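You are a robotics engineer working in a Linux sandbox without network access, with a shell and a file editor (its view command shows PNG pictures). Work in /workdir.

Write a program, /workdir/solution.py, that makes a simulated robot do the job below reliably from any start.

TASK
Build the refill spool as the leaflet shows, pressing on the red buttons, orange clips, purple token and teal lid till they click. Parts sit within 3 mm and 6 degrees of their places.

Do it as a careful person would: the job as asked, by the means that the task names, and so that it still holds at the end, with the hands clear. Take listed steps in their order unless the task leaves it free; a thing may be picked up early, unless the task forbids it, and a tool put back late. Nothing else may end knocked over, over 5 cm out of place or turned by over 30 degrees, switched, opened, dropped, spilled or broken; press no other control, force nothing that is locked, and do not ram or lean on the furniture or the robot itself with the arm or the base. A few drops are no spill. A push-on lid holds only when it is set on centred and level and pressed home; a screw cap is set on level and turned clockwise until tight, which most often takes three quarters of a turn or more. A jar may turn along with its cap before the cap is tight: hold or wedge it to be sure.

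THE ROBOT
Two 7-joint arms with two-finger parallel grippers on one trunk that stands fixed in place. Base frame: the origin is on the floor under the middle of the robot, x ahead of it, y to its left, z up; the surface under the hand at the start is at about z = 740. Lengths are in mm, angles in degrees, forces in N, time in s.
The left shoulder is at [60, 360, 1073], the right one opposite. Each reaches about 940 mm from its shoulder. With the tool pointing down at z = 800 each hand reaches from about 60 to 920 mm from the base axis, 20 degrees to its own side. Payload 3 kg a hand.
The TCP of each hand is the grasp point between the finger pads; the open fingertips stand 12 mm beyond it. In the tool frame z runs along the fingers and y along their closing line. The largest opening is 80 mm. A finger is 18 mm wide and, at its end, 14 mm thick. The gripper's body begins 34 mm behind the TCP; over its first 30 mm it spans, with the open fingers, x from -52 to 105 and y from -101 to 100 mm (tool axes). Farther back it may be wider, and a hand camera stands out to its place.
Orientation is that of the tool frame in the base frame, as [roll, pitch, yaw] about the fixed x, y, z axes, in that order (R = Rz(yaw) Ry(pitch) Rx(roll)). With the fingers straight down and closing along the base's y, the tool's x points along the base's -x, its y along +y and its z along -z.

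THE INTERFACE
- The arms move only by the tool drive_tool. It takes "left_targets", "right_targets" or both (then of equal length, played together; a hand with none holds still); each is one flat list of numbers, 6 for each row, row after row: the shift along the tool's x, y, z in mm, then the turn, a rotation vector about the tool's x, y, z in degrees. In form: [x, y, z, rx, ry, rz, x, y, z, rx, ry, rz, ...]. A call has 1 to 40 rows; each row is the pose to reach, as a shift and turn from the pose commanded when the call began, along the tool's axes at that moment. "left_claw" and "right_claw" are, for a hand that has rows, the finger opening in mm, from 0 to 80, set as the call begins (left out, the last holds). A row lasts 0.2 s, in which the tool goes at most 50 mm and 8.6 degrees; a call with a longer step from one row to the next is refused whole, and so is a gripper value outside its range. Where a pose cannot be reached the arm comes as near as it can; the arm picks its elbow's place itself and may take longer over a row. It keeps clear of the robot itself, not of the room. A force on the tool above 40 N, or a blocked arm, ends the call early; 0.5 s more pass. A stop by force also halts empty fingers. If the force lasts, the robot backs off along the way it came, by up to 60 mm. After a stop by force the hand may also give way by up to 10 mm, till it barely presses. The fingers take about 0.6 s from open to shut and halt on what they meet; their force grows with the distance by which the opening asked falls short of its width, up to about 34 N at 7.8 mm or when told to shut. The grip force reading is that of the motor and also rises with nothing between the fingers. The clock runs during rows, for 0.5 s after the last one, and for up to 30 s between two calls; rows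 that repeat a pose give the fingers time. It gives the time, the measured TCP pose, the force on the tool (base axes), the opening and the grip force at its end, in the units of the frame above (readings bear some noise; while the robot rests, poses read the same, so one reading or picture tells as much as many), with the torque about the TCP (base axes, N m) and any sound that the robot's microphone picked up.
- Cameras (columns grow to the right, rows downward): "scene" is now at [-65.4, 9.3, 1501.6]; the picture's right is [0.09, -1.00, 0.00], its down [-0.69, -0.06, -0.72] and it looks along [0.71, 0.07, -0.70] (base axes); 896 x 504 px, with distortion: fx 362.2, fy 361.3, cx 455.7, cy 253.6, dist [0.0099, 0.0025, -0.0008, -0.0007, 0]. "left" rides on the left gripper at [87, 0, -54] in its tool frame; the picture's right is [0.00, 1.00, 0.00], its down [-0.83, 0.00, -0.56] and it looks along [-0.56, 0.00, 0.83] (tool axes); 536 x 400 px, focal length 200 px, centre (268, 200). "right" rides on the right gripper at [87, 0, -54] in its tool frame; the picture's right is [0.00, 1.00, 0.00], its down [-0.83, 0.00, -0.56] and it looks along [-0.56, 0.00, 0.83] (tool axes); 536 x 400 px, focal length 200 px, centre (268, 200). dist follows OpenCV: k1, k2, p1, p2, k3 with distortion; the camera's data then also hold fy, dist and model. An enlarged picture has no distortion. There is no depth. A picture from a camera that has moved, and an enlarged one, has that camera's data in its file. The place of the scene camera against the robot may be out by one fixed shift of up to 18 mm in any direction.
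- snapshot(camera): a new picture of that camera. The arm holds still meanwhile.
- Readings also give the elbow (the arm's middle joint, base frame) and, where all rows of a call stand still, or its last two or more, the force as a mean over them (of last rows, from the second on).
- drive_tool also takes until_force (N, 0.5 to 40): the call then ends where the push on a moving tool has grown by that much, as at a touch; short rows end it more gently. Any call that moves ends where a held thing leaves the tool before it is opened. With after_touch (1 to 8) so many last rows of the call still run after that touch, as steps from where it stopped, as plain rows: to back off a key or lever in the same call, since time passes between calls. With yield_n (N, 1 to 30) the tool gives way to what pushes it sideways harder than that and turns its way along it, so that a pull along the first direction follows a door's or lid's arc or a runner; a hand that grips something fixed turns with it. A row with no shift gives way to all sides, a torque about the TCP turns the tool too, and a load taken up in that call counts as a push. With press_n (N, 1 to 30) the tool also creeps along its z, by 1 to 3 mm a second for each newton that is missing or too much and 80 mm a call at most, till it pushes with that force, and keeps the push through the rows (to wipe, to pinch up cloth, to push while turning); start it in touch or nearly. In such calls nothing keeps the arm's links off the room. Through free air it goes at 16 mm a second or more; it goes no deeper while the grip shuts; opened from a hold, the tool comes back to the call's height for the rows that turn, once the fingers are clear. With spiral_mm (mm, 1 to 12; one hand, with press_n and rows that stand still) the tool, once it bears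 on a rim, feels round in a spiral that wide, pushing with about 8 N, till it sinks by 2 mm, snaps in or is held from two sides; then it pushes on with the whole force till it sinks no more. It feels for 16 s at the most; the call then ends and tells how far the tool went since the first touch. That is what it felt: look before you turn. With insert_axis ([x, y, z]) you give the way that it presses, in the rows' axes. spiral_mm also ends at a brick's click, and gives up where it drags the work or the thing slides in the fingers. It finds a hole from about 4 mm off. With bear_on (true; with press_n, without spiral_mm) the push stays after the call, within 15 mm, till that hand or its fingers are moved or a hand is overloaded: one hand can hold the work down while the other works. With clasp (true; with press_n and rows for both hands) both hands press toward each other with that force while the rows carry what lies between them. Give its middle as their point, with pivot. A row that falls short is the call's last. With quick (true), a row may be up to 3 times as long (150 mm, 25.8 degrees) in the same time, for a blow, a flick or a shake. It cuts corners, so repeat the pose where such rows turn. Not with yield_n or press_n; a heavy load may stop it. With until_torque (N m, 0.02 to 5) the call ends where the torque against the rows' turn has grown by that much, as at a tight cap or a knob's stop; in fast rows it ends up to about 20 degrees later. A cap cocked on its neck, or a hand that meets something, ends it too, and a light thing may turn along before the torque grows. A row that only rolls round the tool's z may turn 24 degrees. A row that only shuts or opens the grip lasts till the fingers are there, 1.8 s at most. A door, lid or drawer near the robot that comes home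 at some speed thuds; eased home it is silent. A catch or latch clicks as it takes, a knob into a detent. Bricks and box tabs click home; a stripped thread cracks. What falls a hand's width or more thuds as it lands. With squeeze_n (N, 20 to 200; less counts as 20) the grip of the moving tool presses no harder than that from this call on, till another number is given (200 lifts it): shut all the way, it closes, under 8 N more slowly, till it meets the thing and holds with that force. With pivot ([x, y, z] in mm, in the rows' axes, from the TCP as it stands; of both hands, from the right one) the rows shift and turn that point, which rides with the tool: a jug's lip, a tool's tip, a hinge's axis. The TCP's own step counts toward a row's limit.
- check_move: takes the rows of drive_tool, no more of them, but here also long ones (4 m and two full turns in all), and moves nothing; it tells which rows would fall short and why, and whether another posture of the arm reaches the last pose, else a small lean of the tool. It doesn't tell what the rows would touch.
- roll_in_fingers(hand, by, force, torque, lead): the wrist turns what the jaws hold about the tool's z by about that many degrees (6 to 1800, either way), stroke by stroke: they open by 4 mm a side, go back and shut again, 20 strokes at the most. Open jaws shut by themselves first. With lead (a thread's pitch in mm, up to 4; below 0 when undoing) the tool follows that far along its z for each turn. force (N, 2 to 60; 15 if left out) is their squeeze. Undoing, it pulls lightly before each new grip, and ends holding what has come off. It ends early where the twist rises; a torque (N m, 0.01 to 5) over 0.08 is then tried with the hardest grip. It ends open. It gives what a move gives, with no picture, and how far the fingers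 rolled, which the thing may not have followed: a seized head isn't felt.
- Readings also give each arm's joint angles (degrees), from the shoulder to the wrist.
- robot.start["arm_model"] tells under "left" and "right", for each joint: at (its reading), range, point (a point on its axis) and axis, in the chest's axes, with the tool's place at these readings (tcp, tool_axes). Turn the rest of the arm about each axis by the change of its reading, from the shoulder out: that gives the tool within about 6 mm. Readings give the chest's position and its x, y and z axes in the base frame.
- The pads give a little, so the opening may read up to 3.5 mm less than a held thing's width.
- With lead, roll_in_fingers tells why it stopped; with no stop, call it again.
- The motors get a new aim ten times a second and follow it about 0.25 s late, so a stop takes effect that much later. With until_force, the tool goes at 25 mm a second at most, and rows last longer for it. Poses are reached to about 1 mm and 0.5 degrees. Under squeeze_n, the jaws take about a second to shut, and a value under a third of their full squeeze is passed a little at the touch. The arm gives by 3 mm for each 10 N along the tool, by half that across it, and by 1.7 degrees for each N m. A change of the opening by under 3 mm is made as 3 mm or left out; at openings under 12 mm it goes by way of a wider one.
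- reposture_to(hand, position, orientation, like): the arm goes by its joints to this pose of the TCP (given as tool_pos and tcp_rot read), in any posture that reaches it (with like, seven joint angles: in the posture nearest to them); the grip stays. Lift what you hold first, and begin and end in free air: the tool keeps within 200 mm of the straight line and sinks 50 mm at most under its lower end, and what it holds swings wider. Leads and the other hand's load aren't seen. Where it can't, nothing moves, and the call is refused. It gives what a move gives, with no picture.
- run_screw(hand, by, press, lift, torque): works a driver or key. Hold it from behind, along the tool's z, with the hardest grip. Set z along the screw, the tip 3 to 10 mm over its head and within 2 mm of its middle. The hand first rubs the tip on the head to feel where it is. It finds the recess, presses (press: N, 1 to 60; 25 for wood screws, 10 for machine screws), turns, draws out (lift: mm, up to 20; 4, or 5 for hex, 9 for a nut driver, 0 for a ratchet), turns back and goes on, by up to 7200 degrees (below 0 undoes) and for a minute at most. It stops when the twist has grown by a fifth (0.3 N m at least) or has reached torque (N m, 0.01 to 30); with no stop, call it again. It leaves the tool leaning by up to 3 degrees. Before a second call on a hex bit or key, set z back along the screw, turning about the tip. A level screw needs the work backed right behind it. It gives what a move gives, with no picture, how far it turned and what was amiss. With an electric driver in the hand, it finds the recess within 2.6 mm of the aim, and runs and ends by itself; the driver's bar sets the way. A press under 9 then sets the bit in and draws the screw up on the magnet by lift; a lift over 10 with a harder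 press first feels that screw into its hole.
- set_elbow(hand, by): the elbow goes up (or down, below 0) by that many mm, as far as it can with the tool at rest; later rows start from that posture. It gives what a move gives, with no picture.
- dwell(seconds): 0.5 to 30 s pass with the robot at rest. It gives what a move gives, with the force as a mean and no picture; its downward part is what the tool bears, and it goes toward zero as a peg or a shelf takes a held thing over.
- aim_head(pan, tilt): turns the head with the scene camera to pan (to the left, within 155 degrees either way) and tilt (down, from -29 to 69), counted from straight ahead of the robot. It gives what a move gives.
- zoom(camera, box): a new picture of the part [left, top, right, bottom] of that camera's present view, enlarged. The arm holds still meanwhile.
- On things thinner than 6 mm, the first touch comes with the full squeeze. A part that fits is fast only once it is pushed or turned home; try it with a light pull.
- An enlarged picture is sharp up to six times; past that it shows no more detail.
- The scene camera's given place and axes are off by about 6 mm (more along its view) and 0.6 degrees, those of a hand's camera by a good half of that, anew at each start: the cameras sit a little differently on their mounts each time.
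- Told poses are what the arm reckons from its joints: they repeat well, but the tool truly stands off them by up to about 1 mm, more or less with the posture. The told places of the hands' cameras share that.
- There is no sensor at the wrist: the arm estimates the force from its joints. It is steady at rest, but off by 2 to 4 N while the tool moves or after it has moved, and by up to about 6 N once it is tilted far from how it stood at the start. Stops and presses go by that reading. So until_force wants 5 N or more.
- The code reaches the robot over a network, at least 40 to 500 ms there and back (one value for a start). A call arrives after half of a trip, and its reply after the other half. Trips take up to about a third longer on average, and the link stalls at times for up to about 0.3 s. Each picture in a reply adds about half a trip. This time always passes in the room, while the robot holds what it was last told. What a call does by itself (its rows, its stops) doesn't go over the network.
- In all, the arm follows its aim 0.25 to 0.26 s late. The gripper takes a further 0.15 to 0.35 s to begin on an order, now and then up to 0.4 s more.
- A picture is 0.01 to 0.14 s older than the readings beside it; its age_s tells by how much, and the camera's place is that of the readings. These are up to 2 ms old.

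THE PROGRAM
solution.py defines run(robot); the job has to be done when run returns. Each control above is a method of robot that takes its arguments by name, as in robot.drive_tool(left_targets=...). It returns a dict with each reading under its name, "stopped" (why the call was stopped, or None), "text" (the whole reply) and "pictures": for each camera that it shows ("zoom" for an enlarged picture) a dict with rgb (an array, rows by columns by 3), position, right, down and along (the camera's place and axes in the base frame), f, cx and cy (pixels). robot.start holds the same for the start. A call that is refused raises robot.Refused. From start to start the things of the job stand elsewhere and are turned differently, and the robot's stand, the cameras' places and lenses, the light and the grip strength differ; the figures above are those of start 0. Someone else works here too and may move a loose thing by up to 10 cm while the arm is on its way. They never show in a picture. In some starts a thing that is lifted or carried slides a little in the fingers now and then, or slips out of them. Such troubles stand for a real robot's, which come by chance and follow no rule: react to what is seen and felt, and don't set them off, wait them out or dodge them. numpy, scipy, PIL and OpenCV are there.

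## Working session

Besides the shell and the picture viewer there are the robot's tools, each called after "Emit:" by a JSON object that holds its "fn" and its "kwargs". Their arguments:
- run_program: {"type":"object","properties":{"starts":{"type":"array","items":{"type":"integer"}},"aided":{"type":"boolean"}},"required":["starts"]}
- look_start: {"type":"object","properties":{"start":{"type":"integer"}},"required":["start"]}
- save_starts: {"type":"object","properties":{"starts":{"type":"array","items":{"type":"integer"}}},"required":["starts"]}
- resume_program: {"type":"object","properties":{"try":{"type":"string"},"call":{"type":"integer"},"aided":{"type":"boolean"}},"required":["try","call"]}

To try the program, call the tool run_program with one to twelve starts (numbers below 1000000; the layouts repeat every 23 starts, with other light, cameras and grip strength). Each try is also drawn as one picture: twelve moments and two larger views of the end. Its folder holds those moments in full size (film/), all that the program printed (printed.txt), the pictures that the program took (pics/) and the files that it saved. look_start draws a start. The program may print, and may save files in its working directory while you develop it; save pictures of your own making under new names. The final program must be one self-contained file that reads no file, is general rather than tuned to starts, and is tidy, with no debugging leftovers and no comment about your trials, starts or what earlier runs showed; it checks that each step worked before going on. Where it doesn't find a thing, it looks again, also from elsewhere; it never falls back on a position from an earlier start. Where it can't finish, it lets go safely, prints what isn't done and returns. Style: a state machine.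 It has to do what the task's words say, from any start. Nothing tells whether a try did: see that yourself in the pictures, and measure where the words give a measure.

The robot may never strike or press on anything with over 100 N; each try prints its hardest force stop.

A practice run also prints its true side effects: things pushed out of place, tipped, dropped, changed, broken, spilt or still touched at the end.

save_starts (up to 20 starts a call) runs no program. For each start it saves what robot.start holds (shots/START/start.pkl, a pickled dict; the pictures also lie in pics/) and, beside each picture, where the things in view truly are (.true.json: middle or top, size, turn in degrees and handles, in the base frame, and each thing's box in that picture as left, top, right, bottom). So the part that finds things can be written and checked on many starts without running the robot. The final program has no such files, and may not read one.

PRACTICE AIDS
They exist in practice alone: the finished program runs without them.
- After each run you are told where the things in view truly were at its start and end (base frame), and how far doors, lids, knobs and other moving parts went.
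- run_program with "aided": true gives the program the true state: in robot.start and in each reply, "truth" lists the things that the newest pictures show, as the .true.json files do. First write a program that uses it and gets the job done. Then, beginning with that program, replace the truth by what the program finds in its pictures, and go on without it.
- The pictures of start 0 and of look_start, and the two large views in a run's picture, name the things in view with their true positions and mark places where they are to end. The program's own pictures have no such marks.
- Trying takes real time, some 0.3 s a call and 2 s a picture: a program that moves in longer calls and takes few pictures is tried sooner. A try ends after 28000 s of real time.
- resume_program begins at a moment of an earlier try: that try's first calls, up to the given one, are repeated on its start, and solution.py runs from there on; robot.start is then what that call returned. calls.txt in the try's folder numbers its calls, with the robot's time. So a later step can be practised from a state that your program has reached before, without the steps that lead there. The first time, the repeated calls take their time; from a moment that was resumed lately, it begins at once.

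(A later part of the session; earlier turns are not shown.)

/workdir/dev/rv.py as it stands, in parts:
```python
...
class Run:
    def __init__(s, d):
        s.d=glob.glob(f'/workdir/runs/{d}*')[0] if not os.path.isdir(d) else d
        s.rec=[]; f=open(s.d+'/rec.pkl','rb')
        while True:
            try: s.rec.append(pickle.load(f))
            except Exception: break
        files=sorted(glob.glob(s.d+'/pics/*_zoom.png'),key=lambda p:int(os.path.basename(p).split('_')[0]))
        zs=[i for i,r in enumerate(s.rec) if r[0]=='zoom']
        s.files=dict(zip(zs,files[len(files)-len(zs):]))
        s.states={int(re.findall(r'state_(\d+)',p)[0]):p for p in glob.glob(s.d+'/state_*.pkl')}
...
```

View /workdir/runs/037_start12/film.png

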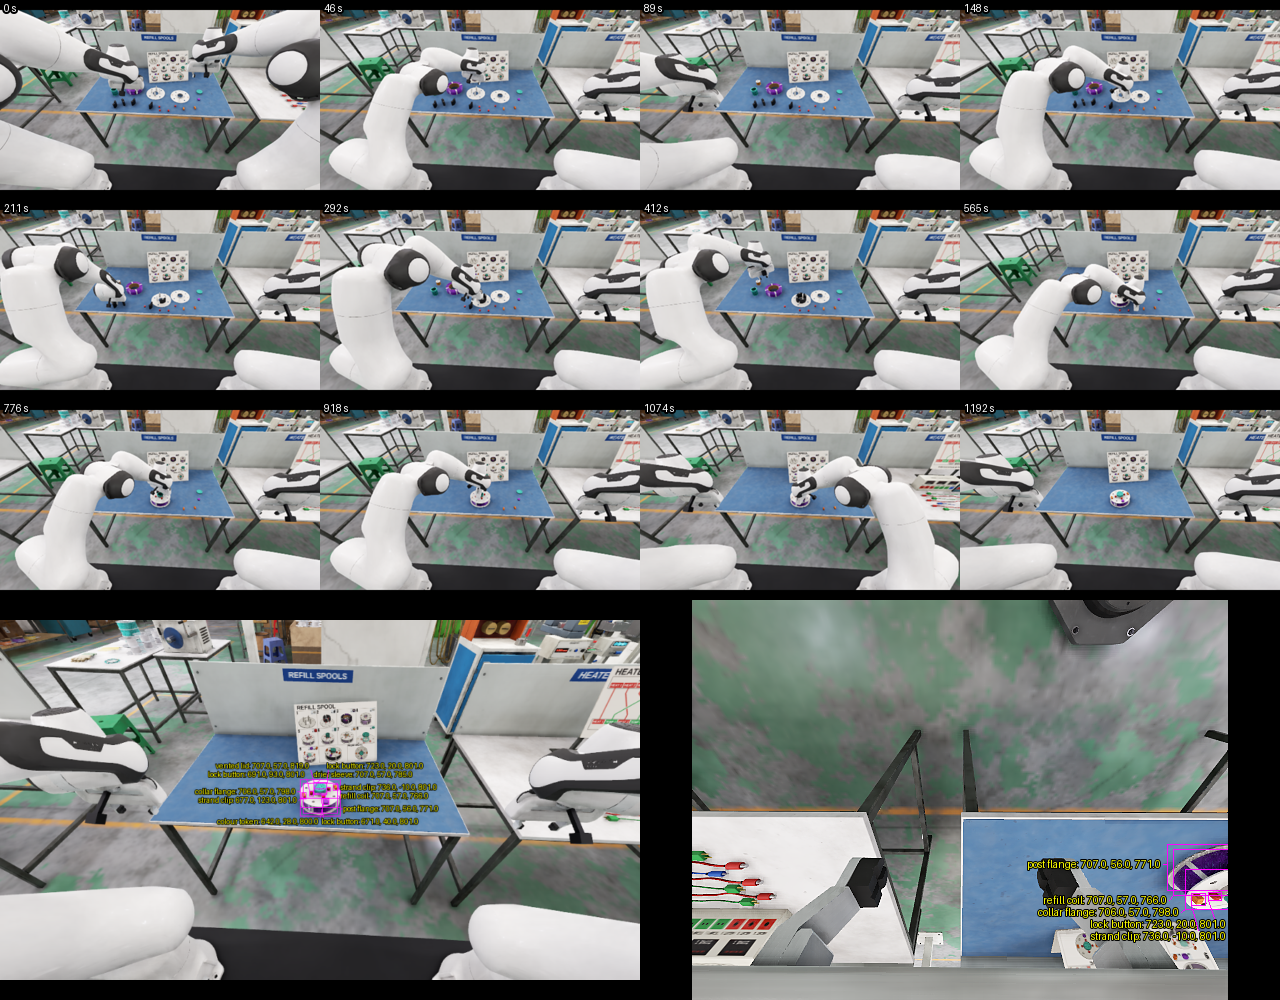

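```bash
cd /workdir && sed -n 1390,1940p solution.py
```

```text
    def best_shift(self, part, site, away_from=None):
        """A move to a place nearby from where the part can be fitted, with the spool at site."""
        if not self.best_move(part, part.at, MOVE_LEANS):
            return None
        for room in (25, 6):
            goals, doubt = self.places_for(part, site, room, away_from), pose(1, 0, 0, 1) * room / 4
            for goal in goals[:30] + goals[30:900:10]:
                if all(self.can_fit_from(part, at, site) for at in (goal + doubt, goal - doubt)):
                    move = self.best_move(part, goal, MOVE_LEANS)
                    if move:
                        return move
        return None

    def at_ease(self, spot, spare=25):
        return any(arm.stretch(stance(spot + 30 * UP, 0)) < FULL_STRETCH - spare for arm in self.arms)

    def best_clearing(self, part):
        """A move that takes the tallest close neighbour away from a part that can't be got at."""
        close = [other for other in self.loose if other is not part
                 and gaps(part.at[None, :3], other.columns()).min() < part.kind.radius + 50]
        for other in sorted(close, key=lambda other: -other.kind.height):
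            move = self.best_shift(other, self.base.at, away_from=part)
            if move:
                return move
        return None

    def in_the_way(self, site):
        """The loose parts that would be under the spool there, or too near it to be taken."""
        return [part for part in self.loose
                if gaps(site[None, :3], part.columns()).min() < RIM + part.kind.berth]

    def best_site(self):
        """Where to build: each seat in reach of its part's arm, with little to clear away."""
        def trouble(site):
            far = 0
            for seat in self.seats:
                sides = {part.at[1] < -120 for part in self.of_kind(seat.kind)}
                arm = self.arms[sides == {True}]
                far += arm.stretch(stance(raised(compose(site, seat.at), 20)[:3], 0)) > FULL_STRETCH - 3
            moved = norm((site - self.base.at)[:4])
            return (2 * far + sum(0.5 + part.kind.radius / 10 for part in self.in_the_way(site))
                    + moved / 150 + (moved > 0))

        spots = self.free_spots(RIM + 12, np.vstack([self.others, [(0, 0, 0, 0)]]))
        spots = spots[norm(spots - self.base.at[:3]) < 160]
        yaws = self.base.at[3] + vec(0, -15, 15, 30)
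        return min([self.base.at] + [pose(*spot, yaw) for spot in spots for yaw in yaws], key=trouble)


# ---------------------------------------------------------------- the job

HEADROOM = 150                              # over the table, for an empty hand on its way
MOST_STEPS = 100                            # of the state machine, for any one part
PUSHES = (15, 22, 22, 30, 30, 38, 38)       # newtons, in the order in which they are tried
SCENE_SPREAD = (15, 15, 15, 0.5, 0.5, 0.5)  # how far the cameras may sit off their told poses
HAND_SPREAD = (8, 8, 8, 0.5, 0.5, 0.5)
# Offsets from its seat at which a part is tried, till it goes in.
NUDGES = ([stance((0, 0, 0), 0)] + [stance(shift, 0) for shift in ring(1, 0, 4)]
          + [stance((0, 0, 0), yaw) for yaw in (3, -3)] + [stance(shift, 0) for shift in ring(2, 0, 6)])


class State(Enum):
    MEASURE = auto()
    SURVEY = auto()
    SEARCH = auto()
    PLAN = auto()
    PICK = auto()
    SET_DOWN = auto()
    FIT = auto()
    PRESS = auto()
    CHECK = auto()
    RECOVER = auto()
    GIVE_UP = auto()
    DONE = auto()


class Job:
    def __init__(self, robot):
        self.robot = robot
        self.arms = [Arm(robot, "left"), Arm(robot, "right")]
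        self.bench = Bench(self.arms)
        self.scene_mount = np.zeros(6)
        self.calibrated = False
        self.site = None            # where the spool is built
        self.move = None
        self.held = None            # the pose of the held part in the frame of the hand
        self.at_grasp = None        # a view of that part at the grasp, and its pose in the view
        self.proud = 0              # how far the part stood over its seat when it was let go
        self.presses = 0
        self.steps = 0

    def run(self):
        state = State.MEASURE
        while state is not State.DONE:
            self.steps += 1
            if self.steps > MOST_STEPS:
                state = State.GIVE_UP
            try:
                state = getattr(self, state.name.lower())()
            except (Setback, self.robot.Refused, ValueError, cv2.error) as setback:
                print("Setback:", setback)
                if isinstance(setback, Impasse):
                    self.steps += MOST_STEPS // 4
                state = State.RECOVER

    # -- looking

    def travel(self, arm, at, opening=None):
        arm.travel(at, self.bench.table + HEADROOM, opening)

    def park(self):
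        for arm in self.arms:
            arm.park(self.bench.table + HEADROOM)

    def scene(self):
        """The whole table as the scene camera sees it, with the arms out of the way."""
        self.park()
        whole = self.robot.start["pictures"]["scene"]
        (near, right), (far, left) = WORK_AREA + [[20, 20], [-40, -20]]
        middle = (left + right) / 2
        boxes = [zoom_box(whole, block((near, far), sides, self.bench.table + vec(0, 60)))
                 for sides in ((middle - 10, left), (right, middle + 10))]
        return mosaic([self.robot.zoom(camera="scene", box=box)["pictures"]["zoom"] for box in boxes],
                      self.scene_mount)

    def find(self, finder, view, name):
        """Have a finder look at the scene view or, failing that, at a hand's views from above."""
        if finder(view):
            return
        middle = self.bench.base.at[:3]
        arm, stances = self.bench.vantages(middle, 2 * HEADROOM)
        for at in stances:
            self.travel(arm, at, 80)
            if finder(arm.picture(middle + ring(300))):
                self.park()
                return
        raise Impasse(f"the {name} can't be found")

    @staticmethod
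    def close_up(arm, part, reach):
        levels = (0,) if part.kind.radius > 80 else (0, part.kind.height)
        return arm.picture(place(turned(*((part.kind.radius + reach, z) for z in levels)), part.at))

    def look_from(self, arm, part, yaw, height):
        """Bring the hand's camera to look down on a flange, turned by yaw from the arm's side."""
        yaw += bearing(arm.shoulder - part.at[:3])
        self.travel(arm, arm.drawn_in(looking_at(part.at[:3], yaw, height)))

    def look_round(self, point, height, reach):
        """Views of what is within reach of a point, from up to three sides."""
        self.park()
        arm, stances = self.bench.vantages(point, height)
        views = []
        for at in stances:
            self.travel(arm, at, 80)
            views.append(arm.picture(point + turned((reach, -reach / 2), (reach, reach / 2))))
            if norm((point - self.bench.base.at[:3])[:2]) < 120:
                with suppress(Setback):
                    self.measure_spool(arm)
        return views

    def measure_spool(self, arm, just_fitted=()):
        """Fix the spool's pose from where the hand is."""
        bench = self.bench
        fitted = [*bench.fitted, *just_fitted]
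        level = 50 if any(part.kind is COLLAR for part in fitted) else 0
        view = arm.picture(ring(RIM + 10, level) + bench.base.at[:3])
        if self.held is not None:
            view.hide(Part(self.move.part.kind, self.in_hand()).solids(), 6)
        quality, at = locate(view, assembly(fitted), bench.base.at, 10)
        if quality < 0.3:
            raise Setback("the spool is not where it was seen")
        bench.base.at = at

    def clues(self):
        """Points where the missing part may be: by the scene camera, its seats, and a hand's tour."""
        bench = self.bench
        last, view = bench.missing.middle(), self.scene()
        bench.find_spool(view, 24)
        yield from bench.leads(view)
        seats = [bench.seated(seat).middle() for seat in bench.seats_for(bench.missing.kind)]
        yield from sorted(seats, key=lambda point: norm(point - last))
        tour = block((650, 880), np.linspace(*WORK_AREA[:, 1] + (90, -90), 5), [bench.table])
        for point in [last, bench.base.at[:3], *sorted(tour, key=lambda point: norm(point - last))]:
            for view in self.look_round(point, 250, 170):
                yield from bench.leads(view)

    # -- holding

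    def take_up(self, part):
        """From now on, the part's place is in doubt until it has been put somewhere."""
        if part is not self.bench.base:
            self.bench.loose = [other for other in self.bench.loose if other is not part]
            self.bench.missing = part
        self.presses = 0
        for arm in self.arms:
            arm.clicked = False

    def clicked(self):
        return any(arm.clicked for arm in self.arms)

    def holding(self):
        arm, move = self.move.arm, self.move
        return arm.grips and abs(arm.width - move.grip.width) < (4 if move.seat else 7)

    def in_hand(self):
        """The pose of the part that is held."""
        return compose(pose(*self.move.arm.point, self.move.arm.yaw), self.held)

    def seated(self):
        """The pose that the part of the present move has in its seat."""
        return self.bench.seated(self.move.seat).at

    def stance_to_put(self, at):
        """The tool's pose that has the held part at a pose."""
        yaw = at[3] - self.held[3]
        return stance(at[:3] - spin(yaw) @ self.held[:3], yaw, self.move.lean)

    def view_of_hold(self):
        return self.close_up(self.move.arm, Part(self.move.part.kind, self.in_hand()), 8)

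    def note_hold(self):
        """Keep a view of the part in the fingers, in the frame of the hand."""
        arm, view = self.move.arm, self.view_of_hold()
        view.reframe(arm.point, arm.axes @ tool_axes(0, self.move.lean).T)
        if self.move.part.kind is STAVE:
            self.measure_stave(view)
        quality, seen = refine([view], self.move.part.kind, self.held, 2, (2, 0.3, 1, 0.5, 0, 2))
        self.at_grasp = view, seen if quality > 0.5 else self.held.copy()

    def measure_stave(self, view):
        """A stave can sit anywhere along its curve between the pads; take that from the view."""
        fits = [refine([view], STAVE, self.held + pose(0, 0, 0, yaw), 2, (3, 2, 1, 6, 0, 1))
                for yaw in range(-8, 9, 4)]
        quality, seen = max(fits, key=lambda fit: fit[0])
        if quality > 0.5:
            self.held[0] = view.on_level(view.project(seen[None, :3]), self.held[2])[0, 0]
            self.held[3] = seen[3]

    def check_hold(self):
        """See that the part sits between the fingers as it did, or allow for a level slide."""
        kind, view, (first, seen) = self.move.part.kind, self.view_of_hold(), self.at_grasp
        view.position, view.axes = first.position, first.axes
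        before, stayed = (Match(one, kind, seen, 6).quality(seen) for one in (first, view))
        if stayed < 0.55 * before or not self.holding():
            quality, now = refine([view], kind, seen, 4, (3, 0.5, 3, 3, 0, 3))
            slid = now - seen
            if quality < 0.55 or norm(slid[:2]) > 4 or abs(slid[5]) > 2 or not self.holding():
                raise Setback(f"the {kind.name} has slid in the fingers")
            self.held[:4] += slid[:4]

    def carry(self, end):
        """Take the held part along, till the tool is at the end stance."""
        move, arm = self.move, self.move.arm
        way = self.bench.route(move, self.held, end)
        step = 20 if move.part.kind in (COIL, STAVE) else 30
        arm.go(way[0], step=step)
        arm.follow(way[1:], step=step)
        if arm.goal[2] > end[2] + 1:
            arm.go(end, step=step)

    def let_go(self):
        move, arm = self.move, self.move.arm
        move.part.at = self.in_hand()
        arm.set_fingers(move.opening(10))
        self.held = None
        arm.go(raised(arm.goal, 40), step=20)

    def accept(self, seat):
        """Count the missing part as fitted."""
        bench = self.bench
        bench.seats.remove(seat)
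        bench.fitted.append(seat)
        bench.missing, bench.avoid, self.steps = None, [], 0
        return State.SURVEY

    # -- the states

    def measure(self):
        """Find the flanges, feel the table's height, and calibrate the three cameras on them."""
        bench = self.bench
        view = self.scene()
        self.find(bench.find_flanges, view, "flanges")
        flanges = [bench.base] + bench.of_kind(COLLAR)
        self.calibrate_scene(view, flanges, (90, 90, 0, 5, 0, 0))
        bench.take_stock(view)
        bench.map_table(view)
        self.feel_table()
        for arm, flange in zip(self.arms, flanges):
            flange.at[2] = bench.table
            self.calibrate_hand(arm, flange)
        self.calibrate_scene(self.scene(), flanges, np.zeros(6))
        bench.loose = flanges[1:]
        self.calibrated = True
        return State.SURVEY

    def calibrate_scene(self, view, flanges, pose_spread):
        sightings = [(sighting(view, flange, 60)[0], flange) for flange in flanges]
        mount, quality = calibrate(sightings, np.zeros(6), SCENE_SPREAD, pose_spread)
        if quality < 0.5:
            raise Setback("the scene camera shows the flanges elsewhere than they were measured")
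        self.scene_mount = mount

    def feel_table(self):
        bench = self.bench
        obstacles = bench.obstacles() + (0, 0, 25, 0)
        arm, at = bench.handiest(bench.free_spots(35, obstacles)[::3], [180], obstacles)
        self.travel(arm, raised(at, 30), opening=0)
        if not arm.lower(at[2] - 25, step=2):
            raise Setback("the table is not where it should be")
        bench.table = arm.point[2] - FINGER_TIP
        arm.go(raised(arm.goal, 30))
        arm.go(raised(arm.goal, 120), opening=80)
        if arm is not self.arms[0]:
            self.park()

    def calibrate_hand(self, arm, flange):
        sightings = []
        for yaw, height in ((0, 180), (70, 130), (0, 110), (-70, 130)):
            self.look_from(arm, flange, yaw, height)
            reach = 20 if sightings else 45
            match, at = sighting(self.close_up(arm, flange, reach), flange, reach)
            flange.at[[0, 1, 3]] = at[[0, 1, 3]]
            sightings.append((match, flange))
        arm.mount, quality = calibrate(sightings, arm.mount, HAND_SPREAD, UPRIGHT)
        if quality < 0.5:
            raise Setback(f"the {arm.side} camera's pictures do not agree")
        self.park()

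    def survey(self):
        """See where everything on the table is now."""
        bench, self.move = self.bench, None
        if bench.missing:
            return State.SEARCH
        view = self.scene()
        if not bench.strays():
            self.find(bench.find_spool, view, "spool")
        bench.take_stock(view)
        bench.map_table(view)
        return State.PLAN

    def search(self):
        """Find the missing part, and go on from how it lies."""
        bench, kind, tried = self.bench, self.bench.missing.kind, []
        for point in self.clues():
            if all(norm(point - other) > 10 for other in tried):
                tried.append(point)
                part = bench.recognise(self.look_round(point, HEADROOM, kind.span + 25), point)
                if part:
                    break
        else:
            bench.missing = None
            raise Impasse(f"the {kind.name} is nowhere to be seen")
        seat, self.proud = bench.seat_of(part)
        if self.clicked() or self.proud < 2.5 and not kind.clicks:
            if self.proud > 3:
                print(f"Not done: the {kind.name} has clicked in, but does not sit true.")
            return self.accept(seat)
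        if self.proud < 8 and kind.pressed and self.presses < 2:
            tops = place(ring(kind.press_radius, kind.height, 8), part.at)
            arm, at = bench.handiest(tops, range(0, 360, 30), bench.obstacles())
            self.move = Move(part, arm, None, 0, part.at, seat)
            self.park()
            self.travel(arm, raised(at, 40))
            return State.PRESS
        if bench.stands(part):
            part.at = pose(*part.at[:2], bench.table, part.at[3])
        bench.loose.append(part)
        bench.missing = None
        return State.SURVEY

    def plan(self):
        """Choose the next move: stand a stray up, get the post flange to its site, or the next step."""
        bench = self.bench
        if not bench.seats:
            return State.DONE
        kind = bench.seats[0].kind
        if self.site is None:
            self.site = bench.best_site()
        if bench.strays():
            self.move = bench.best_rescue(bench.strays()[0]) or bench.best_clearing(bench.strays()[0])
        elif not bench.fitted and norm((self.site - bench.base.at)[:2]) > 5:
            blockers = bench.in_the_way(self.site)
            self.move = (bench.best_shift(blockers[0], self.site) if blockers
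                         else bench.best_move(bench.base, self.site, MOVE_LEANS))
        elif bench.of_kind(kind):
            self.move = bench.best_step(kind)
        else:
            self.take_up(bench.seated(bench.seats[0]))
            return State.SEARCH
        if not self.move:
            self.site = None
            raise Impasse("no way was found to go on")
        return State.PICK

    def pick(self):
        """Measure the part from close by, and grasp it."""
        bench, move = self.bench, self.move
        arm, part, kind = move.arm, move.part, move.part.kind
        if kind.large and move.seat:
            self.look_from(arm, bench.base, 0, 170)
            self.measure_spool(arm)
        self.travel(arm, raised(move.stance_at(part.at), 150 if kind.large else 75), move.opening())
        self.take_up(part)
        if bench.stands(part):
            quality, at = locate(self.close_up(arm, part, 14), kind, part.at, 12)
            if quality < 0.5:
                raise Setback(f"the {kind.name} is not where it was seen")
            part.at = at
        grasp = move.stance_at(part.at)
        arm.go(raised(grasp, part.columns()[:, 3].max() + 24 - grasp[2]))
        hidden = screened(part.at[None, :3], eye(arm.goal), bench.obstacles(without=part))[0]
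        if bench.stands(part) and not hidden:
            quality, at = refine([self.close_up(arm, part, 8)], kind, part.at, 2, (2, 2, 0, 2, 0, 0))
            if quality < 0.3 or norm((at - part.at)[:2]) > 3:
                raise Setback(f"the {kind.name} has been moved")
        if arm.lower(grasp[2]):
            raise Setback(f"the fingers met something over the {kind.name}")
        arm.settle()
        arm.set_fingers(0)
        if not self.holding():
            arm.set_fingers(move.opening())
            raise Setback(f"the {kind.name} is not between the fingers")
        self.held = relative_to(pose(*arm.point, arm.yaw), part.at)
        self.held[1] = relative_to(pose(*grasp[:4]), part.at)[1]
        if kind.oblong:
            self.held[3] = -move.grip.yaw
        if not move.seat:
            return State.SET_DOWN
        self.note_hold()
        return State.FIT

    def set_down(self):
        """Put the held part on the table. One that was not upright has to be looked at again."""
        bench, move, arm, part = self.bench, self.move, self.move.arm, self.move.part
        end = move.landing(self.held)[0]
        self.carry(raised(end, 15))
        arm.lower(end[2] - 0.5, step=2)
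        self.let_go()
        if move.pitch or part.tilt() > 5:
            part.at = move.goal
        else:
            part.at = pose(*part.at[:2], bench.table, part.at[3])
            if bench.missing:
                bench.loose.append(part)
                bench.missing = None
        return State.SURVEY

    def fit(self):
        """Carry the part over its seat, feel it in, and push it on till it clicks if it has to."""
        arm, kind = self.move.arm, self.move.part.kind
        self.carry(raised(self.stance_to_put(self.seated()), kind.entry + (10 if kind.large else 18)))
        self.check_hold()
        if not kind.large:
            self.measure_spool(arm)
        home = self.stance_to_put(self.seated())
        enough = home[2] + (kind.entry / 2 if kind.clicks else kind.entry - 5 if kind.release else 1.5)
        arm.go(raised(home, arm.goal[2] - home[2]))
        for nudge in NUDGES:
            arm.go(raised(home, kind.entry + 4) + nudge)
            arm.lower(home[2] + kind.release - 3, force=10, step=2)
            if kind.clicks and arm.point[2] > enough:
                arm.feel_round(3)
            elif kind.release and enough - 8 < arm.point[2] < enough:
                arm.lower(enough - 20, force=25, step=2)    # it has entered, but is a tight fit
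            self.proud = arm.point[2] - home[2]
            if arm.point[2] < enough or self.clicked():
                for force in PUSHES[:4]:
                    if kind.clicks and not self.clicked():
                        arm.push(force)
                self.let_go()
                return State.PRESS if kind.pressed else State.CHECK
            arm.go(raised(arm.goal, 5))
        raise Setback(f"the {kind.name} does not go into its place")

    def press(self):
        """Press on the part with shut fingers, till it has clicked and is felt to be home."""
        arm, kind = self.move.arm, self.move.part.kind
        self.presses += 1
        at = self.seated()
        top = at[:3] + kind.height * UP + kind.press_radius * heading(bearing(arm.point - at[:3]))
        home = stance(top + FINGER_TIP * UP, *arm.goal[3:])
        arm.go(raised(home, self.proud + 10), opening=0)
        arm.lower(home[2] - 8, step=2)

        def is_home(within):
            return arm.point[2] < home[2] + within and (self.clicked() or not kind.clicks)

        for force in PUSHES:
            before = np.inf
            while home[2] - 3 < arm.point[2] < before - 2 and not is_home(1.2 if force < 30 else 2.5):
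                before = arm.point[2]
                arm.push(force)
        done, proud = is_home(3), arm.point[2] - home[2]
        arm.go(raised(arm.goal, 30), step=20)
        if not done or proud < -3:
            raise Setback(f"the {kind.name} is not home, by {proud:.1f} mm")
        return State.CHECK

    def check(self):
        """Look at the part in its seat."""
        bench, arm, seat, kind = self.bench, self.move.arm, self.move.seat, self.move.part.kind
        over = stance(self.seated()[:3] + (kind.height + (130 if kind.large else 75)) * UP, arm.goal[3])
        arm.go(arm.drawn_in(over), opening=80)
        self.measure_spool(arm, [seat])
        view = self.close_up(arm, bench.seated(seat), 8)
        bench.shield(view, kind)
        quality, at = refine([view], kind, self.seated(), 3, (3, 3, 0, 6, 0, 0))
        if quality < 0.4 or bench.seat_of(Part(kind, at))[1] > 1:
            raise Setback(f"the {kind.name} is not seen to sit true")
        return self.accept(seat)

    def recover(self):
        """See where the hands have stopped, and put a part that is still held back on the table."""
        bench, move = self.bench, self.move
        for arm in self.arms:
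            arm.read(self.robot.dwell(seconds=0.5))
            arm.resume()
        if move and move.grip:
            bench.avoid.append((move.arm, move.stance_at(move.part.at)[3]))
        if self.held is not None:
            if move.arm.grips and not move.arm.slipped and not self.clicked():
                self.move = replace(move, goal=move.part.at, seat=None)
                if not bench.stands(move.part):
                    bench.avoid.append((move.arm, move.landing(self.held)[0][3]))
                    bench.choose_landing(self.move, self.held)
                return State.SET_DOWN
            move.part.at = pose(*self.in_hand()[:2], bench.table, self.in_hand()[3])
            self.held = None
            move.arm.set_fingers(move.opening())
        return State.SURVEY if self.calibrated else State.MEASURE

    def give_up(self):
        print("Not done:", ", ".join(seat.kind.name for seat in self.bench.seats))
        with suppress(Setback, self.robot.Refused):
            if self.held is not None:
                self.move.arm.lower(self.bench.table + FINGER_TIP)
                self.let_go()
            self.park()
        return State.DONE


def run(robot):
    Job(robot).run()
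```

```bash
cd /workdir && cat > dev/ends.py <<'EOF'
import sys, glob, json, cv2, numpy as np
run = sys.argv[1]
dirs = sorted(glob.glob(f'/workdir/runs/{run}_start*'), key=lambda d: int(d.split('start')[-1]))
tiles = []
for d in dirs:
    pics = sorted(glob.glob(d + '/pics/*_zoom.png'), key=lambda p: int(p.split('/')[-1].split('_')[0]))
    row = []
    for p in (pics[-4], pics[-3]):
        im = cv2.imread(p)
        s = 300 / max(im.shape[:2])
        im = cv2.resize(im, None, fx=s, fy=s, interpolation=cv2.INTER_AREA)
        t = np.zeros((300, 300, 3), np.uint8); t[:im.shape[0], :im.shape[1]] = im
        row.append(t)
    t = row[0]
    cv2.putText(t, d.split('start')[-1], (4, 20), 0, 0.7, (0, 255, 255), 2)
    tiles.append(t)
while len(tiles) % 4: tiles.append(np.zeros_like(tiles[0]))
cv2.imwrite('/tmp/ends.png', np.vstack([np.hstack(tiles[i:i + 4]) for i in range(0, len(tiles), 4)]))
EOF
python3 dev/ends.py 037; cat runs/037_start12/pics/722_zoom.json; grep -il "click" runs/037_start12/* | head
```

```text
{"position": [769.3, -91.1, 935.5], "right": [-0.9181, -0.3963, 0.0], "down": [-0.3274, 0.7586, 0.5633], "along": [-0.2232, 0.5171, -0.8262], "f": 555.1, "cx": 266.6, "cy": 113.9, "age_s": 0.12}runs/037_start12/solution.pygrep: runs/037_start12/film: Is a directory
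grep: runs/037_start12/pics: Is a directory
```

View /tmp/ends.png

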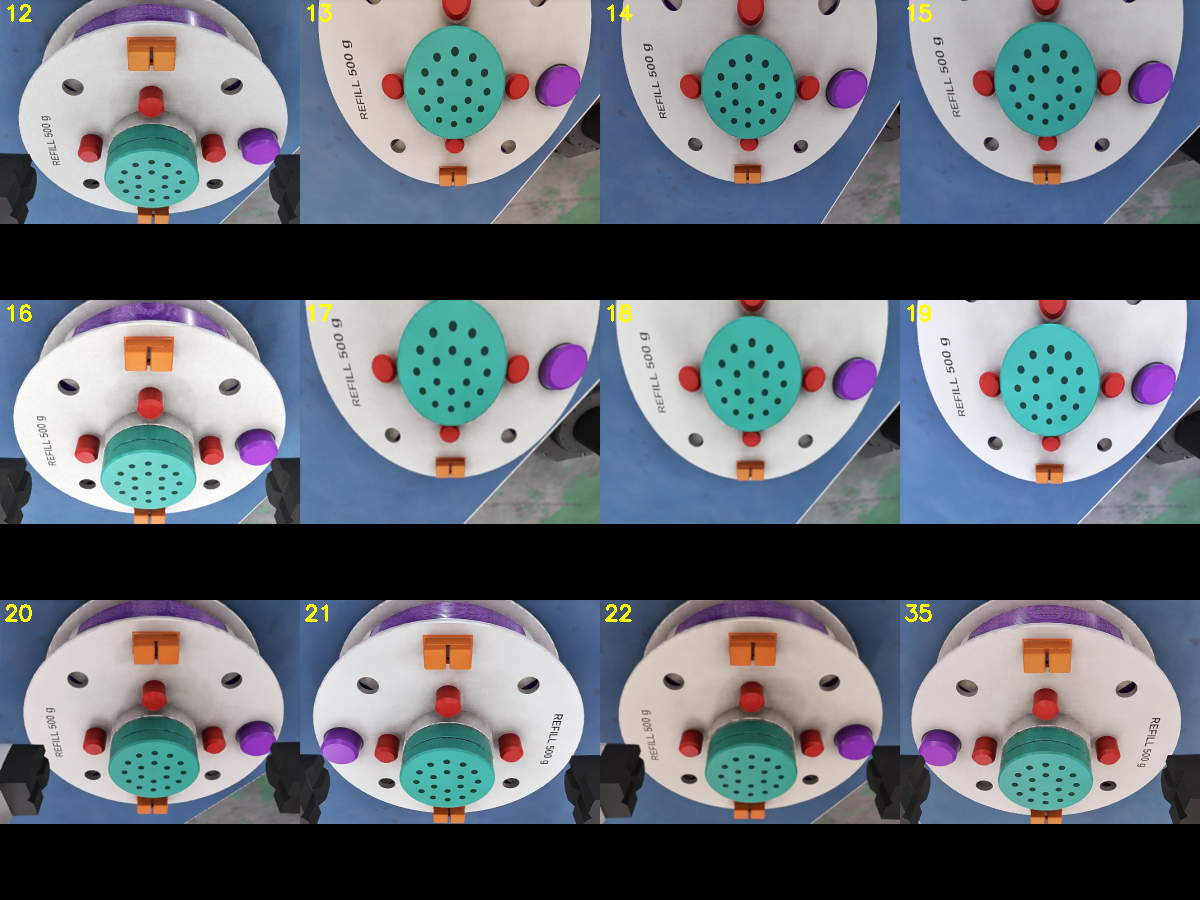

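```bash
cd /workdir && cat > dev/sheet.py <<'EOF'
import sys, glob, cv2, numpy as np
d, a, b = sys.argv[1], int(sys.argv[2]), int(sys.argv[3])
S = int(sys.argv[4]) if len(sys.argv) > 4 else 160
n = lambda p: int(p.split('/')[-1].split('_')[0])
pics = [p for p in sorted(glob.glob(f'/workdir/runs/{d}/pics/*.png'), key=n) if a <= n(p) <= b]
tiles = []
for p in pics:
    im = cv2.imread(p); s = min(S / im.shape[1], 0.75 * S / im.shape[0])
    im = cv2.resize(im, None, fx=s, fy=s, interpolation=cv2.INTER_AREA)
    t = np.zeros((int(0.75 * S) + 1, S + 1, 3), np.uint8); t[:im.shape[0], :im.shape[1]] = im
    cv2.putText(t, str(n(p)), (2, 12), 0, 0.4, (0, 255, 255), 1); tiles.append(t)
c = 1280 // S
while len(tiles) % c: tiles.append(np.zeros_like(tiles[0]))
cv2.imwrite(sys.argv[5] if len(sys.argv) > 5 else '/tmp/sheet.png', np.vstack([np.hstack(tiles[i:i + c]) for i in range(0, len(tiles), c)]))
print(len(pics))
EOF
python3 dev/sheet.py 037_start12 440 640 160; awk '$1>=400 && $1<=530' runs/037_start12/calls.txt | awk '{printf "%s:%s:%s ", $1,$2,substr($4,1,1)}'
```

```text
45
400:696.5:d 401:698.1:d 402:699.6:d 403:699.8:z 404:700.1:z 405:701.7:d 406:705.8:d 407:705.9:z 408:706.2:z 409:709.9:d 410:711.4:d 411:711.6:z 412:713.3:d 413:713.5:z 414:715.3:d 415:717.0:d 416:717.2:z 417:719.2:d 418:723.8:d 419:724.0:z 420:724.2:z 421:725.9:d 422:727.4:d 423:734.1:d 424:735.5:d 425:737.2:d 426:744.1:d 427:745.7:d 428:747.2:d 429:748.8:d 430:755.5:d 431:757.0:d 432:758.6:d 433:765.3:d 434:766.8:d 435:768.5:d 436:775.6:d 437:776.9:d 438:778.3:d 439:780.0:d 440:787.0:d 441:788.3:d 442:789.7:d 443:791.4:d 444:798.4:d 445:800.0:d 446:801.5:d 447:803.2:d 448:810.1:d 449:811.7:d 450:813.2:d 451:814.8:d 452:821.8:d 453:823.4:d 454:824.8:d 455:826.5:d 456:833.2:d 457:834.7:d 458:836.3:d 459:843.4:d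 460:844.6:d 461:846.1:d 462:847.8:d 463:854.6:d 464:855.9:d 465:857.4:d 466:859.1:d 467:860.9:d 468:867.5:d 469:869.0:d 470:870.4:d 471:871.6:d 472:872.8:d 473:875.0:d 474:879.5:d 475:881.8:d 476:883.3:d 477:884.9:d 478:886.4:d 479:889.7:d 480:889.8:z 481:890.1:z 482:894.1:d 483:895.5:d 484:895.7:z 485:897.5:d 486:897.6:z 487:899.4:d 488:901.2:d 489:901.4:z 490:903.3:d 491:908.0:d 492:908.1:z 493:908.4:z 494:910.0:d 495:911.5:d 496:918.2:d 497:919.9:d 498:921.5:d 499:923.0:d 500:923.2:z 501:923.6:z 502:927.8:d 503:928.0:z 504:928.2:z 505:933.8:d 506:936.3:d 507:937.8:d 508:938.0:z 509:939.5:d 510:939.7:z 511:942.4:d 512:944.2:d 513:945.8:d 514:947.9:d 515:950.1:d 516:951.4:d 517:953.1:d 518:954.8:d 519:959.8:d 520:961.4:r 521:961.5:z 522:961.8:z 523:965.8:d 524:967.2:d 525:967.4:z 526:969.2:d 527:969.3:z 528:971.3:d 529:972.9:d 530:973.1:z 
```

View /tmp/sheet.png

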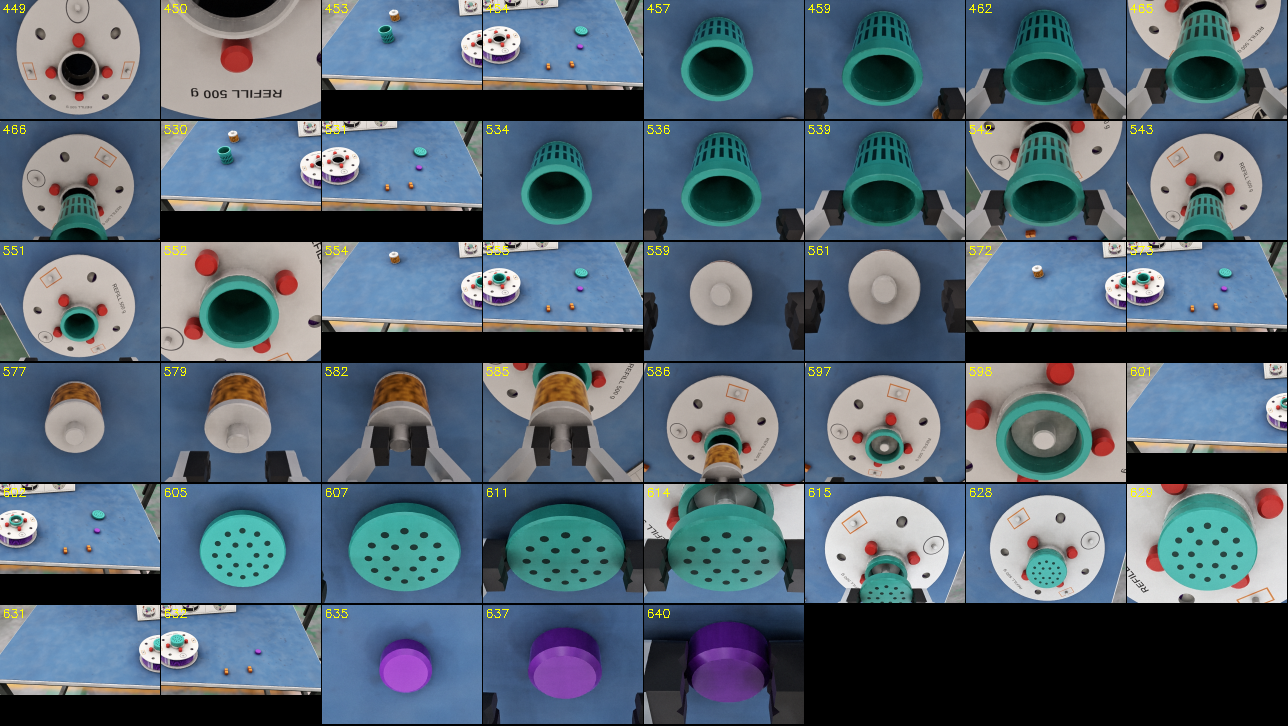

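```bash
cd /workdir && cp solution.py dev/solution_037.py && rm -rf /tmp/src_037 && cp -r src /tmp/src_037 && cat > solution.py <<'EOF'
def run(robot):
    s = robot.start
    print(s["text"][:1500])
    r = robot.snapshot(camera="left")
    r = robot.zoom(camera="left", box=[120, 120, 420, 345])
    for t in r.get("truth", []):
        print(t)
EOF
sed -n '/^class Arm/,/^# ----.*bench/p' dev/solution_037.py | sed -n 1,260p
```

```text
class Arm:
    def __init__(self, robot, side):
        self.robot, self.side = robot, side
        sign = 1 if side == "left" else -1
        self.shoulder = vec(60, 360 * sign, 1073)
        self.middle_yaw = 180 - 45 * sign
        self.rest = stance((380, 550 * sign, 1000), 180)
        self.mount = np.zeros(6)
        self.clicked = self.slipped = self.stuck = False
        self.read(robot.start)
        self.aim = self.point.copy(), self.axes
        self.goal = self.unwound(stance(self.point, self.yaw))

    def read(self, reply):
        self.point = np.array(reply[self.side + "_tool_pos"], float)
        self.axes = Rotation.from_euler("xyz", reply[self.side + "_tcp_rot"], degrees=True).as_matrix()
        self.yaw = bearing(self.axes[:, 1]) + 90
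        self.elbow = np.array(reply[self.side + "_elbow"], float)
        self.flipped = abs(reply[self.side + "_joint angles"][4]) > 100
        self.width = reply[self.side + "_width"]
        self.grips = self.width > 1.5 and reply[self.side + "_gripper_force"] > 5
        self.clicked |= "snap" in reply.get("heard", "")

    def wrist(self, at):
        """The middle of the wrist at a stance."""
        along = tool_axes(*at[3:])[:, 2]
        flange = at[:3] - 207 * along
        outward = flange - self.shoulder
        outward -= along * (outward @ along)
        return flange - 88 * outward / norm(outward)

    def stretch(self, at):
        return norm(self.wrist(at) - self.shoulder)

    def twist(self, at):
        return wrap(at[3] - self.middle_yaw - bearing(at[:3] - self.shoulder))

    def unwound(self, at):
        yaw = self.middle_yaw + bearing(at[:3] - self.shoulder) + self.twist(at)
        return stance(at[:3], yaw, at[4])

    def reaches(self, at):
        limit = UTMOST_STRETCH if at[4] > 35 else FULL_STRETCH
        return self.stretch(at) <= limit and abs(self.twist(at)) <= YAW_RANGE

    def drawn_in(self, at, stretch=FULL_STRETCH - 5):
        """The stance, moved level toward the shoulder as far as it takes to be within stretch."""
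        at = at.copy()
        while self.stretch(at) > stretch:
            at[:3] -= 4 * heading(bearing(at[:3] - self.shoulder))
        return at

    def clearance(self, at, opening, columns):
        """The least gap between the hand, with its wrist, and the columns."""
        columns = columns[norm(columns[:, :2] - at[:2]) - columns[:, 2] < 150 + 4 * abs(at[4])]
        return min(gaps(hand_points(at, opening), columns).min(initial=99),
                   gaps(self.wrist(at)[None], columns).min(initial=199) - 70)

    def drive(self, stances, opening=None, **options):
        """Run through the stances, one a row. Tells why the call was stopped, if it was."""
        point, axes = self.aim
        rows = [np.r_[(at[:3] - point) @ axes, turn_between(axes, tool_axes(*at[3:]))]
                for at in stances]
        options[self.side + "_targets"] = [float(value) for value in np.concatenate(rows)]
        if opening is not None:
            options[self.side + "_claw"] = float(np.clip(opening, 0, 80))
        reply = self.robot.drive_tool(**options)
        self.read(reply)
        self.goal = stances[-1].copy()
        if reply["stopped"]:
            self.goal[2] = self.point[2]
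        self.aim = self.goal[:3].copy(), tool_axes(*self.goal[3:])
        self.slipped = "left the tool" in (reply["stopped"] or "")
        if self.slipped:
            raise Setback(f"a part has slipped out of the {self.side} hand")
        return reply["stopped"]

    def settle(self):
        """In free air the tool stands where it is aimed, bar the joints' friction."""
        point, axes = self.aim
        miss, twist = self.point - point, turn_between(axes, self.axes)
        self.stuck = norm(miss) > 10 or norm(twist) > 4
        if self.stuck:
            raise Setback(f"the {self.side} hand did not get where it was sent")
        self.aim = (point + miss * np.where(abs(miss) > 1.6, 1, 0.3),
                    axes @ turn(twist * np.where(abs(twist) > 1, 1, 0.1)))

    def follow(self, stances, opening=None, step=45):
        """Move through free air, by way of the stances."""
        way = np.array([stance(self.aim[0], *self.goal[3:]), *stances])
        legs = np.diff(way, axis=0)
        run = np.r_[0, np.cumsum(np.maximum(norm(legs[:, :3]) / step, norm(legs[:, 3:]) / 7.5))]
        count = int(np.ceil(run[-1]))
        stations = np.r_[(np.arange(count) + 0.5) / max(count, 1), 1, 1, 1] * run[-1]
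        rows = np.column_stack([np.interp(stations, run, axis) for axis in way.T])
        for first in range(0, len(rows), 40):
            stopped = self.drive(rows[first:first + 40], opening)
            if stopped:
                raise Setback(f"the {self.side} hand was stopped: {stopped}")
        self.settle()

    def go(self, at, opening=None, step=45):
        self.follow([self.unwound(at)], opening, step)

    def resume(self):
        """Take up the measured pose after a move that ended somewhere else."""
        lean = bearing((-self.axes[2, 2], self.axes[:, 2] @ heading(self.yaw)))
        self.goal = self.unwound(stance(self.point, self.yaw, lean))
        self.aim = self.point.copy(), self.axes

    def rise_to(self, height):
        if self.goal[2] < height - 3:
            self.go(raised(self.goal, height - self.goal[2]))

    def travel(self, at, height, opening=None):
        """Go up to the height, across, and down; the hand turns well short of the table's back."""
        over = raised(at, max(0, height - at[2]))
        self.rise_to(height)
        if abs(self.unwound(at)[3] - self.goal[3]) + abs(at[4] - self.goal[4]) > 20:
            for end in (self.goal, over):
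                outward = (end[:3] - self.shoulder) * (1, 1, 0)
                if norm(outward) > 790:
                    self.go(stance(end[:3] - outward * (1 - 770 / norm(outward)), end[3]))
        self.go(over, opening)
        if at[2] < height:
            self.go(at)

    def park(self, height):
        """Go out of the scene camera's view, by the joints if they have got into a bad posture."""
        if norm((self.goal - self.rest)[:3]) > 5 and not (self.stuck or self.flipped):
            self.travel(self.rest, height)
        if self.stuck or self.flipped or abs(self.elbow[1] - self.shoulder[1]) > 35:
            with suppress(Setback):
                self.rise_to(height)
            self.read(self.robot.reposture_to(hand=self.side, position=self.rest[:3].tolist(),
                                              orientation=[180, 0, 180], like=REST_POSTURE))
            self.resume()
            self.stuck = False

    def feel_round(self, radius):
        """Search in a spiral, pressing lightly, until what is under the hand sinks in."""
        self.drive([self.goal], press_n=10, spiral_mm=radius)
        self.resume()

    def push(self, force):
        """Press down on what the hand touches with that force, and ease off."""
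        at = self.goal.copy()
        self.drive([raised(at, -depth) for depth in np.arange(2, 71, 2)], until_force=force)
        self.drive([raised(at, self.point[2] - at[2])])

    def set_fingers(self, opening):
        """Open or shut the fingers, and tell them once more if a stop has halted them."""
        for _ in range(2):
            if not self.drive([stance(self.aim[0], *self.goal[3:])], opening):
                break
            self.resume()

    def lower(self, z, force=8, step=4):
        """Feel straight down to z. Tells whether the hand met something."""
        at = self.goal.copy()
        for attempt in range(4):
            before = self.point[2]
            count = int(np.clip(np.ceil((self.aim[0][2] - z) / step), 1, 40))
            levels = np.linspace(self.aim[0][2], z, count + 1)[1:]
            if not self.drive([raised(at, level - at[2]) for level in levels], until_force=force):
                return False
            if attempt and before - self.point[2] < 1:
                break
            step = min(step, 2)
        return True

    def picture(self, points):
        """An enlarged view of the points from the hand's camera, with the fingers hidden."""
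        box = zoom_box(HAND_CAMERA, (points - self.point) @ self.axes)
        view = View(self.robot.zoom(camera=self.side, box=box)["pictures"]["zoom"], self.mount)
        view.hide([finger @ self.axes.T + self.point for finger in finger_points(self.width)], 4)
        return view


# ---------------------------------------------------------------- the bench and the plans
```

Emit:
{"fn": "resume_program", "kwargs": {"try": "037_start12", "call": 423, "aided": true}}

```text
start 12: the program ran to its end; ended at 735 s after 2 calls; force stops 0; side effects: spool basket is still touched; picture: runs/038_start12/film.png
truly, at the start (base frame, mm): post flange middle [800.0, 103.0, 771.0], turned -95.0 degrees; hub stave middle [618.0, 126.0, 763.0], turned -113.0 degrees; hub stave middle [652.0, 281.0, 763.0], turned -111.0 degrees; hub stave middle [645.0, 366.0, 763.0], turned -61.0 degrees; hub stave middle [617.0, 429.0, 763.0], turned -89.0 degrees; refill coil middle [844.0, 315.0, 762.0], turned -107.0 degrees; collar flange middle [770.0, -127.0, 748.0], turned -101.0 degrees; drier sleeve middle [768.0, 481.0, 771.0], turned -54.0 degrees; lock button middle [584.0, 50.0, 746.0], turned -63.0 degrees; lock button middle [584.0, -21.0, 746.0], turned -77.0 degrees; lock button middle [624.0, 57.0, 746.0], turned -78.0 degrees; lock button middle [639.0, -79.0, 746.0], turned -65.0 degrees; vented lid middle [839.0, -317.0, 746.0], turned -79.0 degrees; strand clip middle [611.0, -147.0, 746.0], turned -90.0 degrees; strand clip middle [628.0, -243.0, 746.0], turned -84.0 degrees; colour token middle [734.0, -294.0, 745.0], turned -56.0 degrees
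truly, at the end (base frame, mm): post flange middle [708.0, 54.0, 771.0], turned -67.0 degrees; refill coil middle [708.0, 55.0, 766.0], turned -67.0 degrees; collar flange middle [708.0, 54.0, 798.0], turned -67.0 degrees; drier sleeve middle [709.0, 54.0, 785.0], turned -60.0 degrees; lock button middle [745.0, 70.0, 801.0], turned -25.0 degrees; lock button middle [671.0, 39.0, 801.0], turned -99.0 degrees; lock button middle [692.0, 91.0, 801.0], turned -85.0 degrees; lock button middle [723.0, 18.0, 801.0], turned -42.0 degrees; vented lid middle [839.0, -317.0, 746.0], turned -79.0 degrees; strand clip middle [611.0, -147.0, 746.0], turned -90.0 degrees; strand clip middle [628.0, -243.0, 746.0], turned -84.0 degrees; colour token middle [734.0, -294.0, 745.0], turned -56.0 degrees; leaflet middle [1090.0, -8.0, 873.0], turned -80.0 degrees
.4, 155.7, -9.4, 50.3, -23.4]
right_elbow: [-13.0, -364.9, 1391.1]
left joints allow a turn about the tool's z of: [220.0, -150.0]
chest position: [-0.2, -0.1, 1073.0]
chest axes: [[1.0, 0.0, 0.0002], [0.0, 1.0, 0.0], [-0.0002, 0.0, 1.0]]
head pan, tilt: [2.4, 44.2]
{'name': 'post flange', 'centre': [708.0, 54.0, 771.0], 'size': [176.0, 176.0, 62.0], 'yaw': -67.0, 'tilt': 0, 'foot_top_z': [740.0, 802.0]}
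{'name': 'hub stave', 'centre': [693.0, 89.0, 767.0], 'size': [21.0, 56.0, 46.0], 'yaw': 112.0, 'tilt': 0, 'foot_top_z': [744.0, 790.0]}
{'name': 'hub stave', 'centre': [674.0, 40.0, 767.0], 'size': [21.0, 56.0, 46.0], 'yaw': -157.0, 'tilt': 0, 'foot_top_z': [744.0, 790.0]}
{'name': 'hub stave', 'centre': [742.0, 69.0, 767.0], 'size': [21.0, 56.0, 46.0], 'yaw': 23.0, 'tilt': 0, 'foot_top_z': [744.0, 790.0]}
{'name': 'hub stave', 'centre': [722.0, 21.0, 767.0], 'size': [21.0, 56.0, 46.0], 'yaw': -68.0, 'tilt': 0, 'foot_top_z': [744.0, 790.0]}
{'name': 'refill coil', 'centre': [708.0, 55.0, 766.0], 'size': [156.0, 156.0, 44.0], 'yaw': -67.0, 'tilt': 0, 'foot_top_z': [744.0, 788.0]}
{'name': 'collar flange', 'centre': [708.0, 54.0, 798.0], 'size': [176.0, 176.0, 16.0], 'yaw': -67.0, 'tilt': 0, 'foot_top_z': [790.0, 806.0]}
{'name': 'drier sleeve', 'centre': [709.0, 54.0, 785.0], 'size': [56.0, 56.0, 62.0], 'yaw': -60.0, 'tilt': 0, 'foot_top_z': [754.0, 816.0]}
{'name': 'lock button', 'centre': [745.0, 70.0, 801.0], 'size': [15.0, 15.0, 13.0], 'yaw': -25.0, 'tilt': 0, 'foot_top_z': [794.0, 807.0]}
{'name': 'lock button', 'centre': [671.0, 39.0, 801.0], 'size': [15.0, 15.0, 13.0], 'yaw': -99.0, 'tilt': 0, 'foot_top_z': [794.0, 807.0]}
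{'name': 'lock button', 'centre': [692.0, 91.0, 801.0], 'size': [15.0, 15.0, 13.0], 'yaw': -85.0, 'tilt': 0, 'foot_top_z': [794.0, 807.0]}
{'name': 'lock button', 'centre': [723.0, 18.0, 801.0], 'size': [15.0, 15.0, 13.0], 'yaw': -42.0, 'tilt': 0, 'foot_top_z': [794.0, 807.0]}
{'name': 'vented lid', 'centre': [839.0, -317.0, 746.0], 'size': [56.0, 56.0, 13.0], 'yaw': -79.0, 'tilt': 0, 'foot_top_z': [740.0, 753.0]}
{'name': 'strand clip', 'centre': [611.0, -147.0, 746.0], 'size': [12.0, 24.0, 13.0], 'yaw': -90.0, 'tilt': 0, 'foot_top_z': [740.0, 753.0]}
{'name': 'strand clip', 'centre': [628.0, -243.0, 746.0], 'size': [12.0, 24.0, 13.0], 'yaw': -84.0, 'tilt': 0, 'foot_top_z': [740.0, 753.0]}
{'name': 'colour token', 'centre': [734.0, -294.0, 745.0], 'size': [24.0, 24.0, 11.0], 'yaw': -56.0, 'tilt': 0, 'foot_top_z': [740.0, 751.0]}
```

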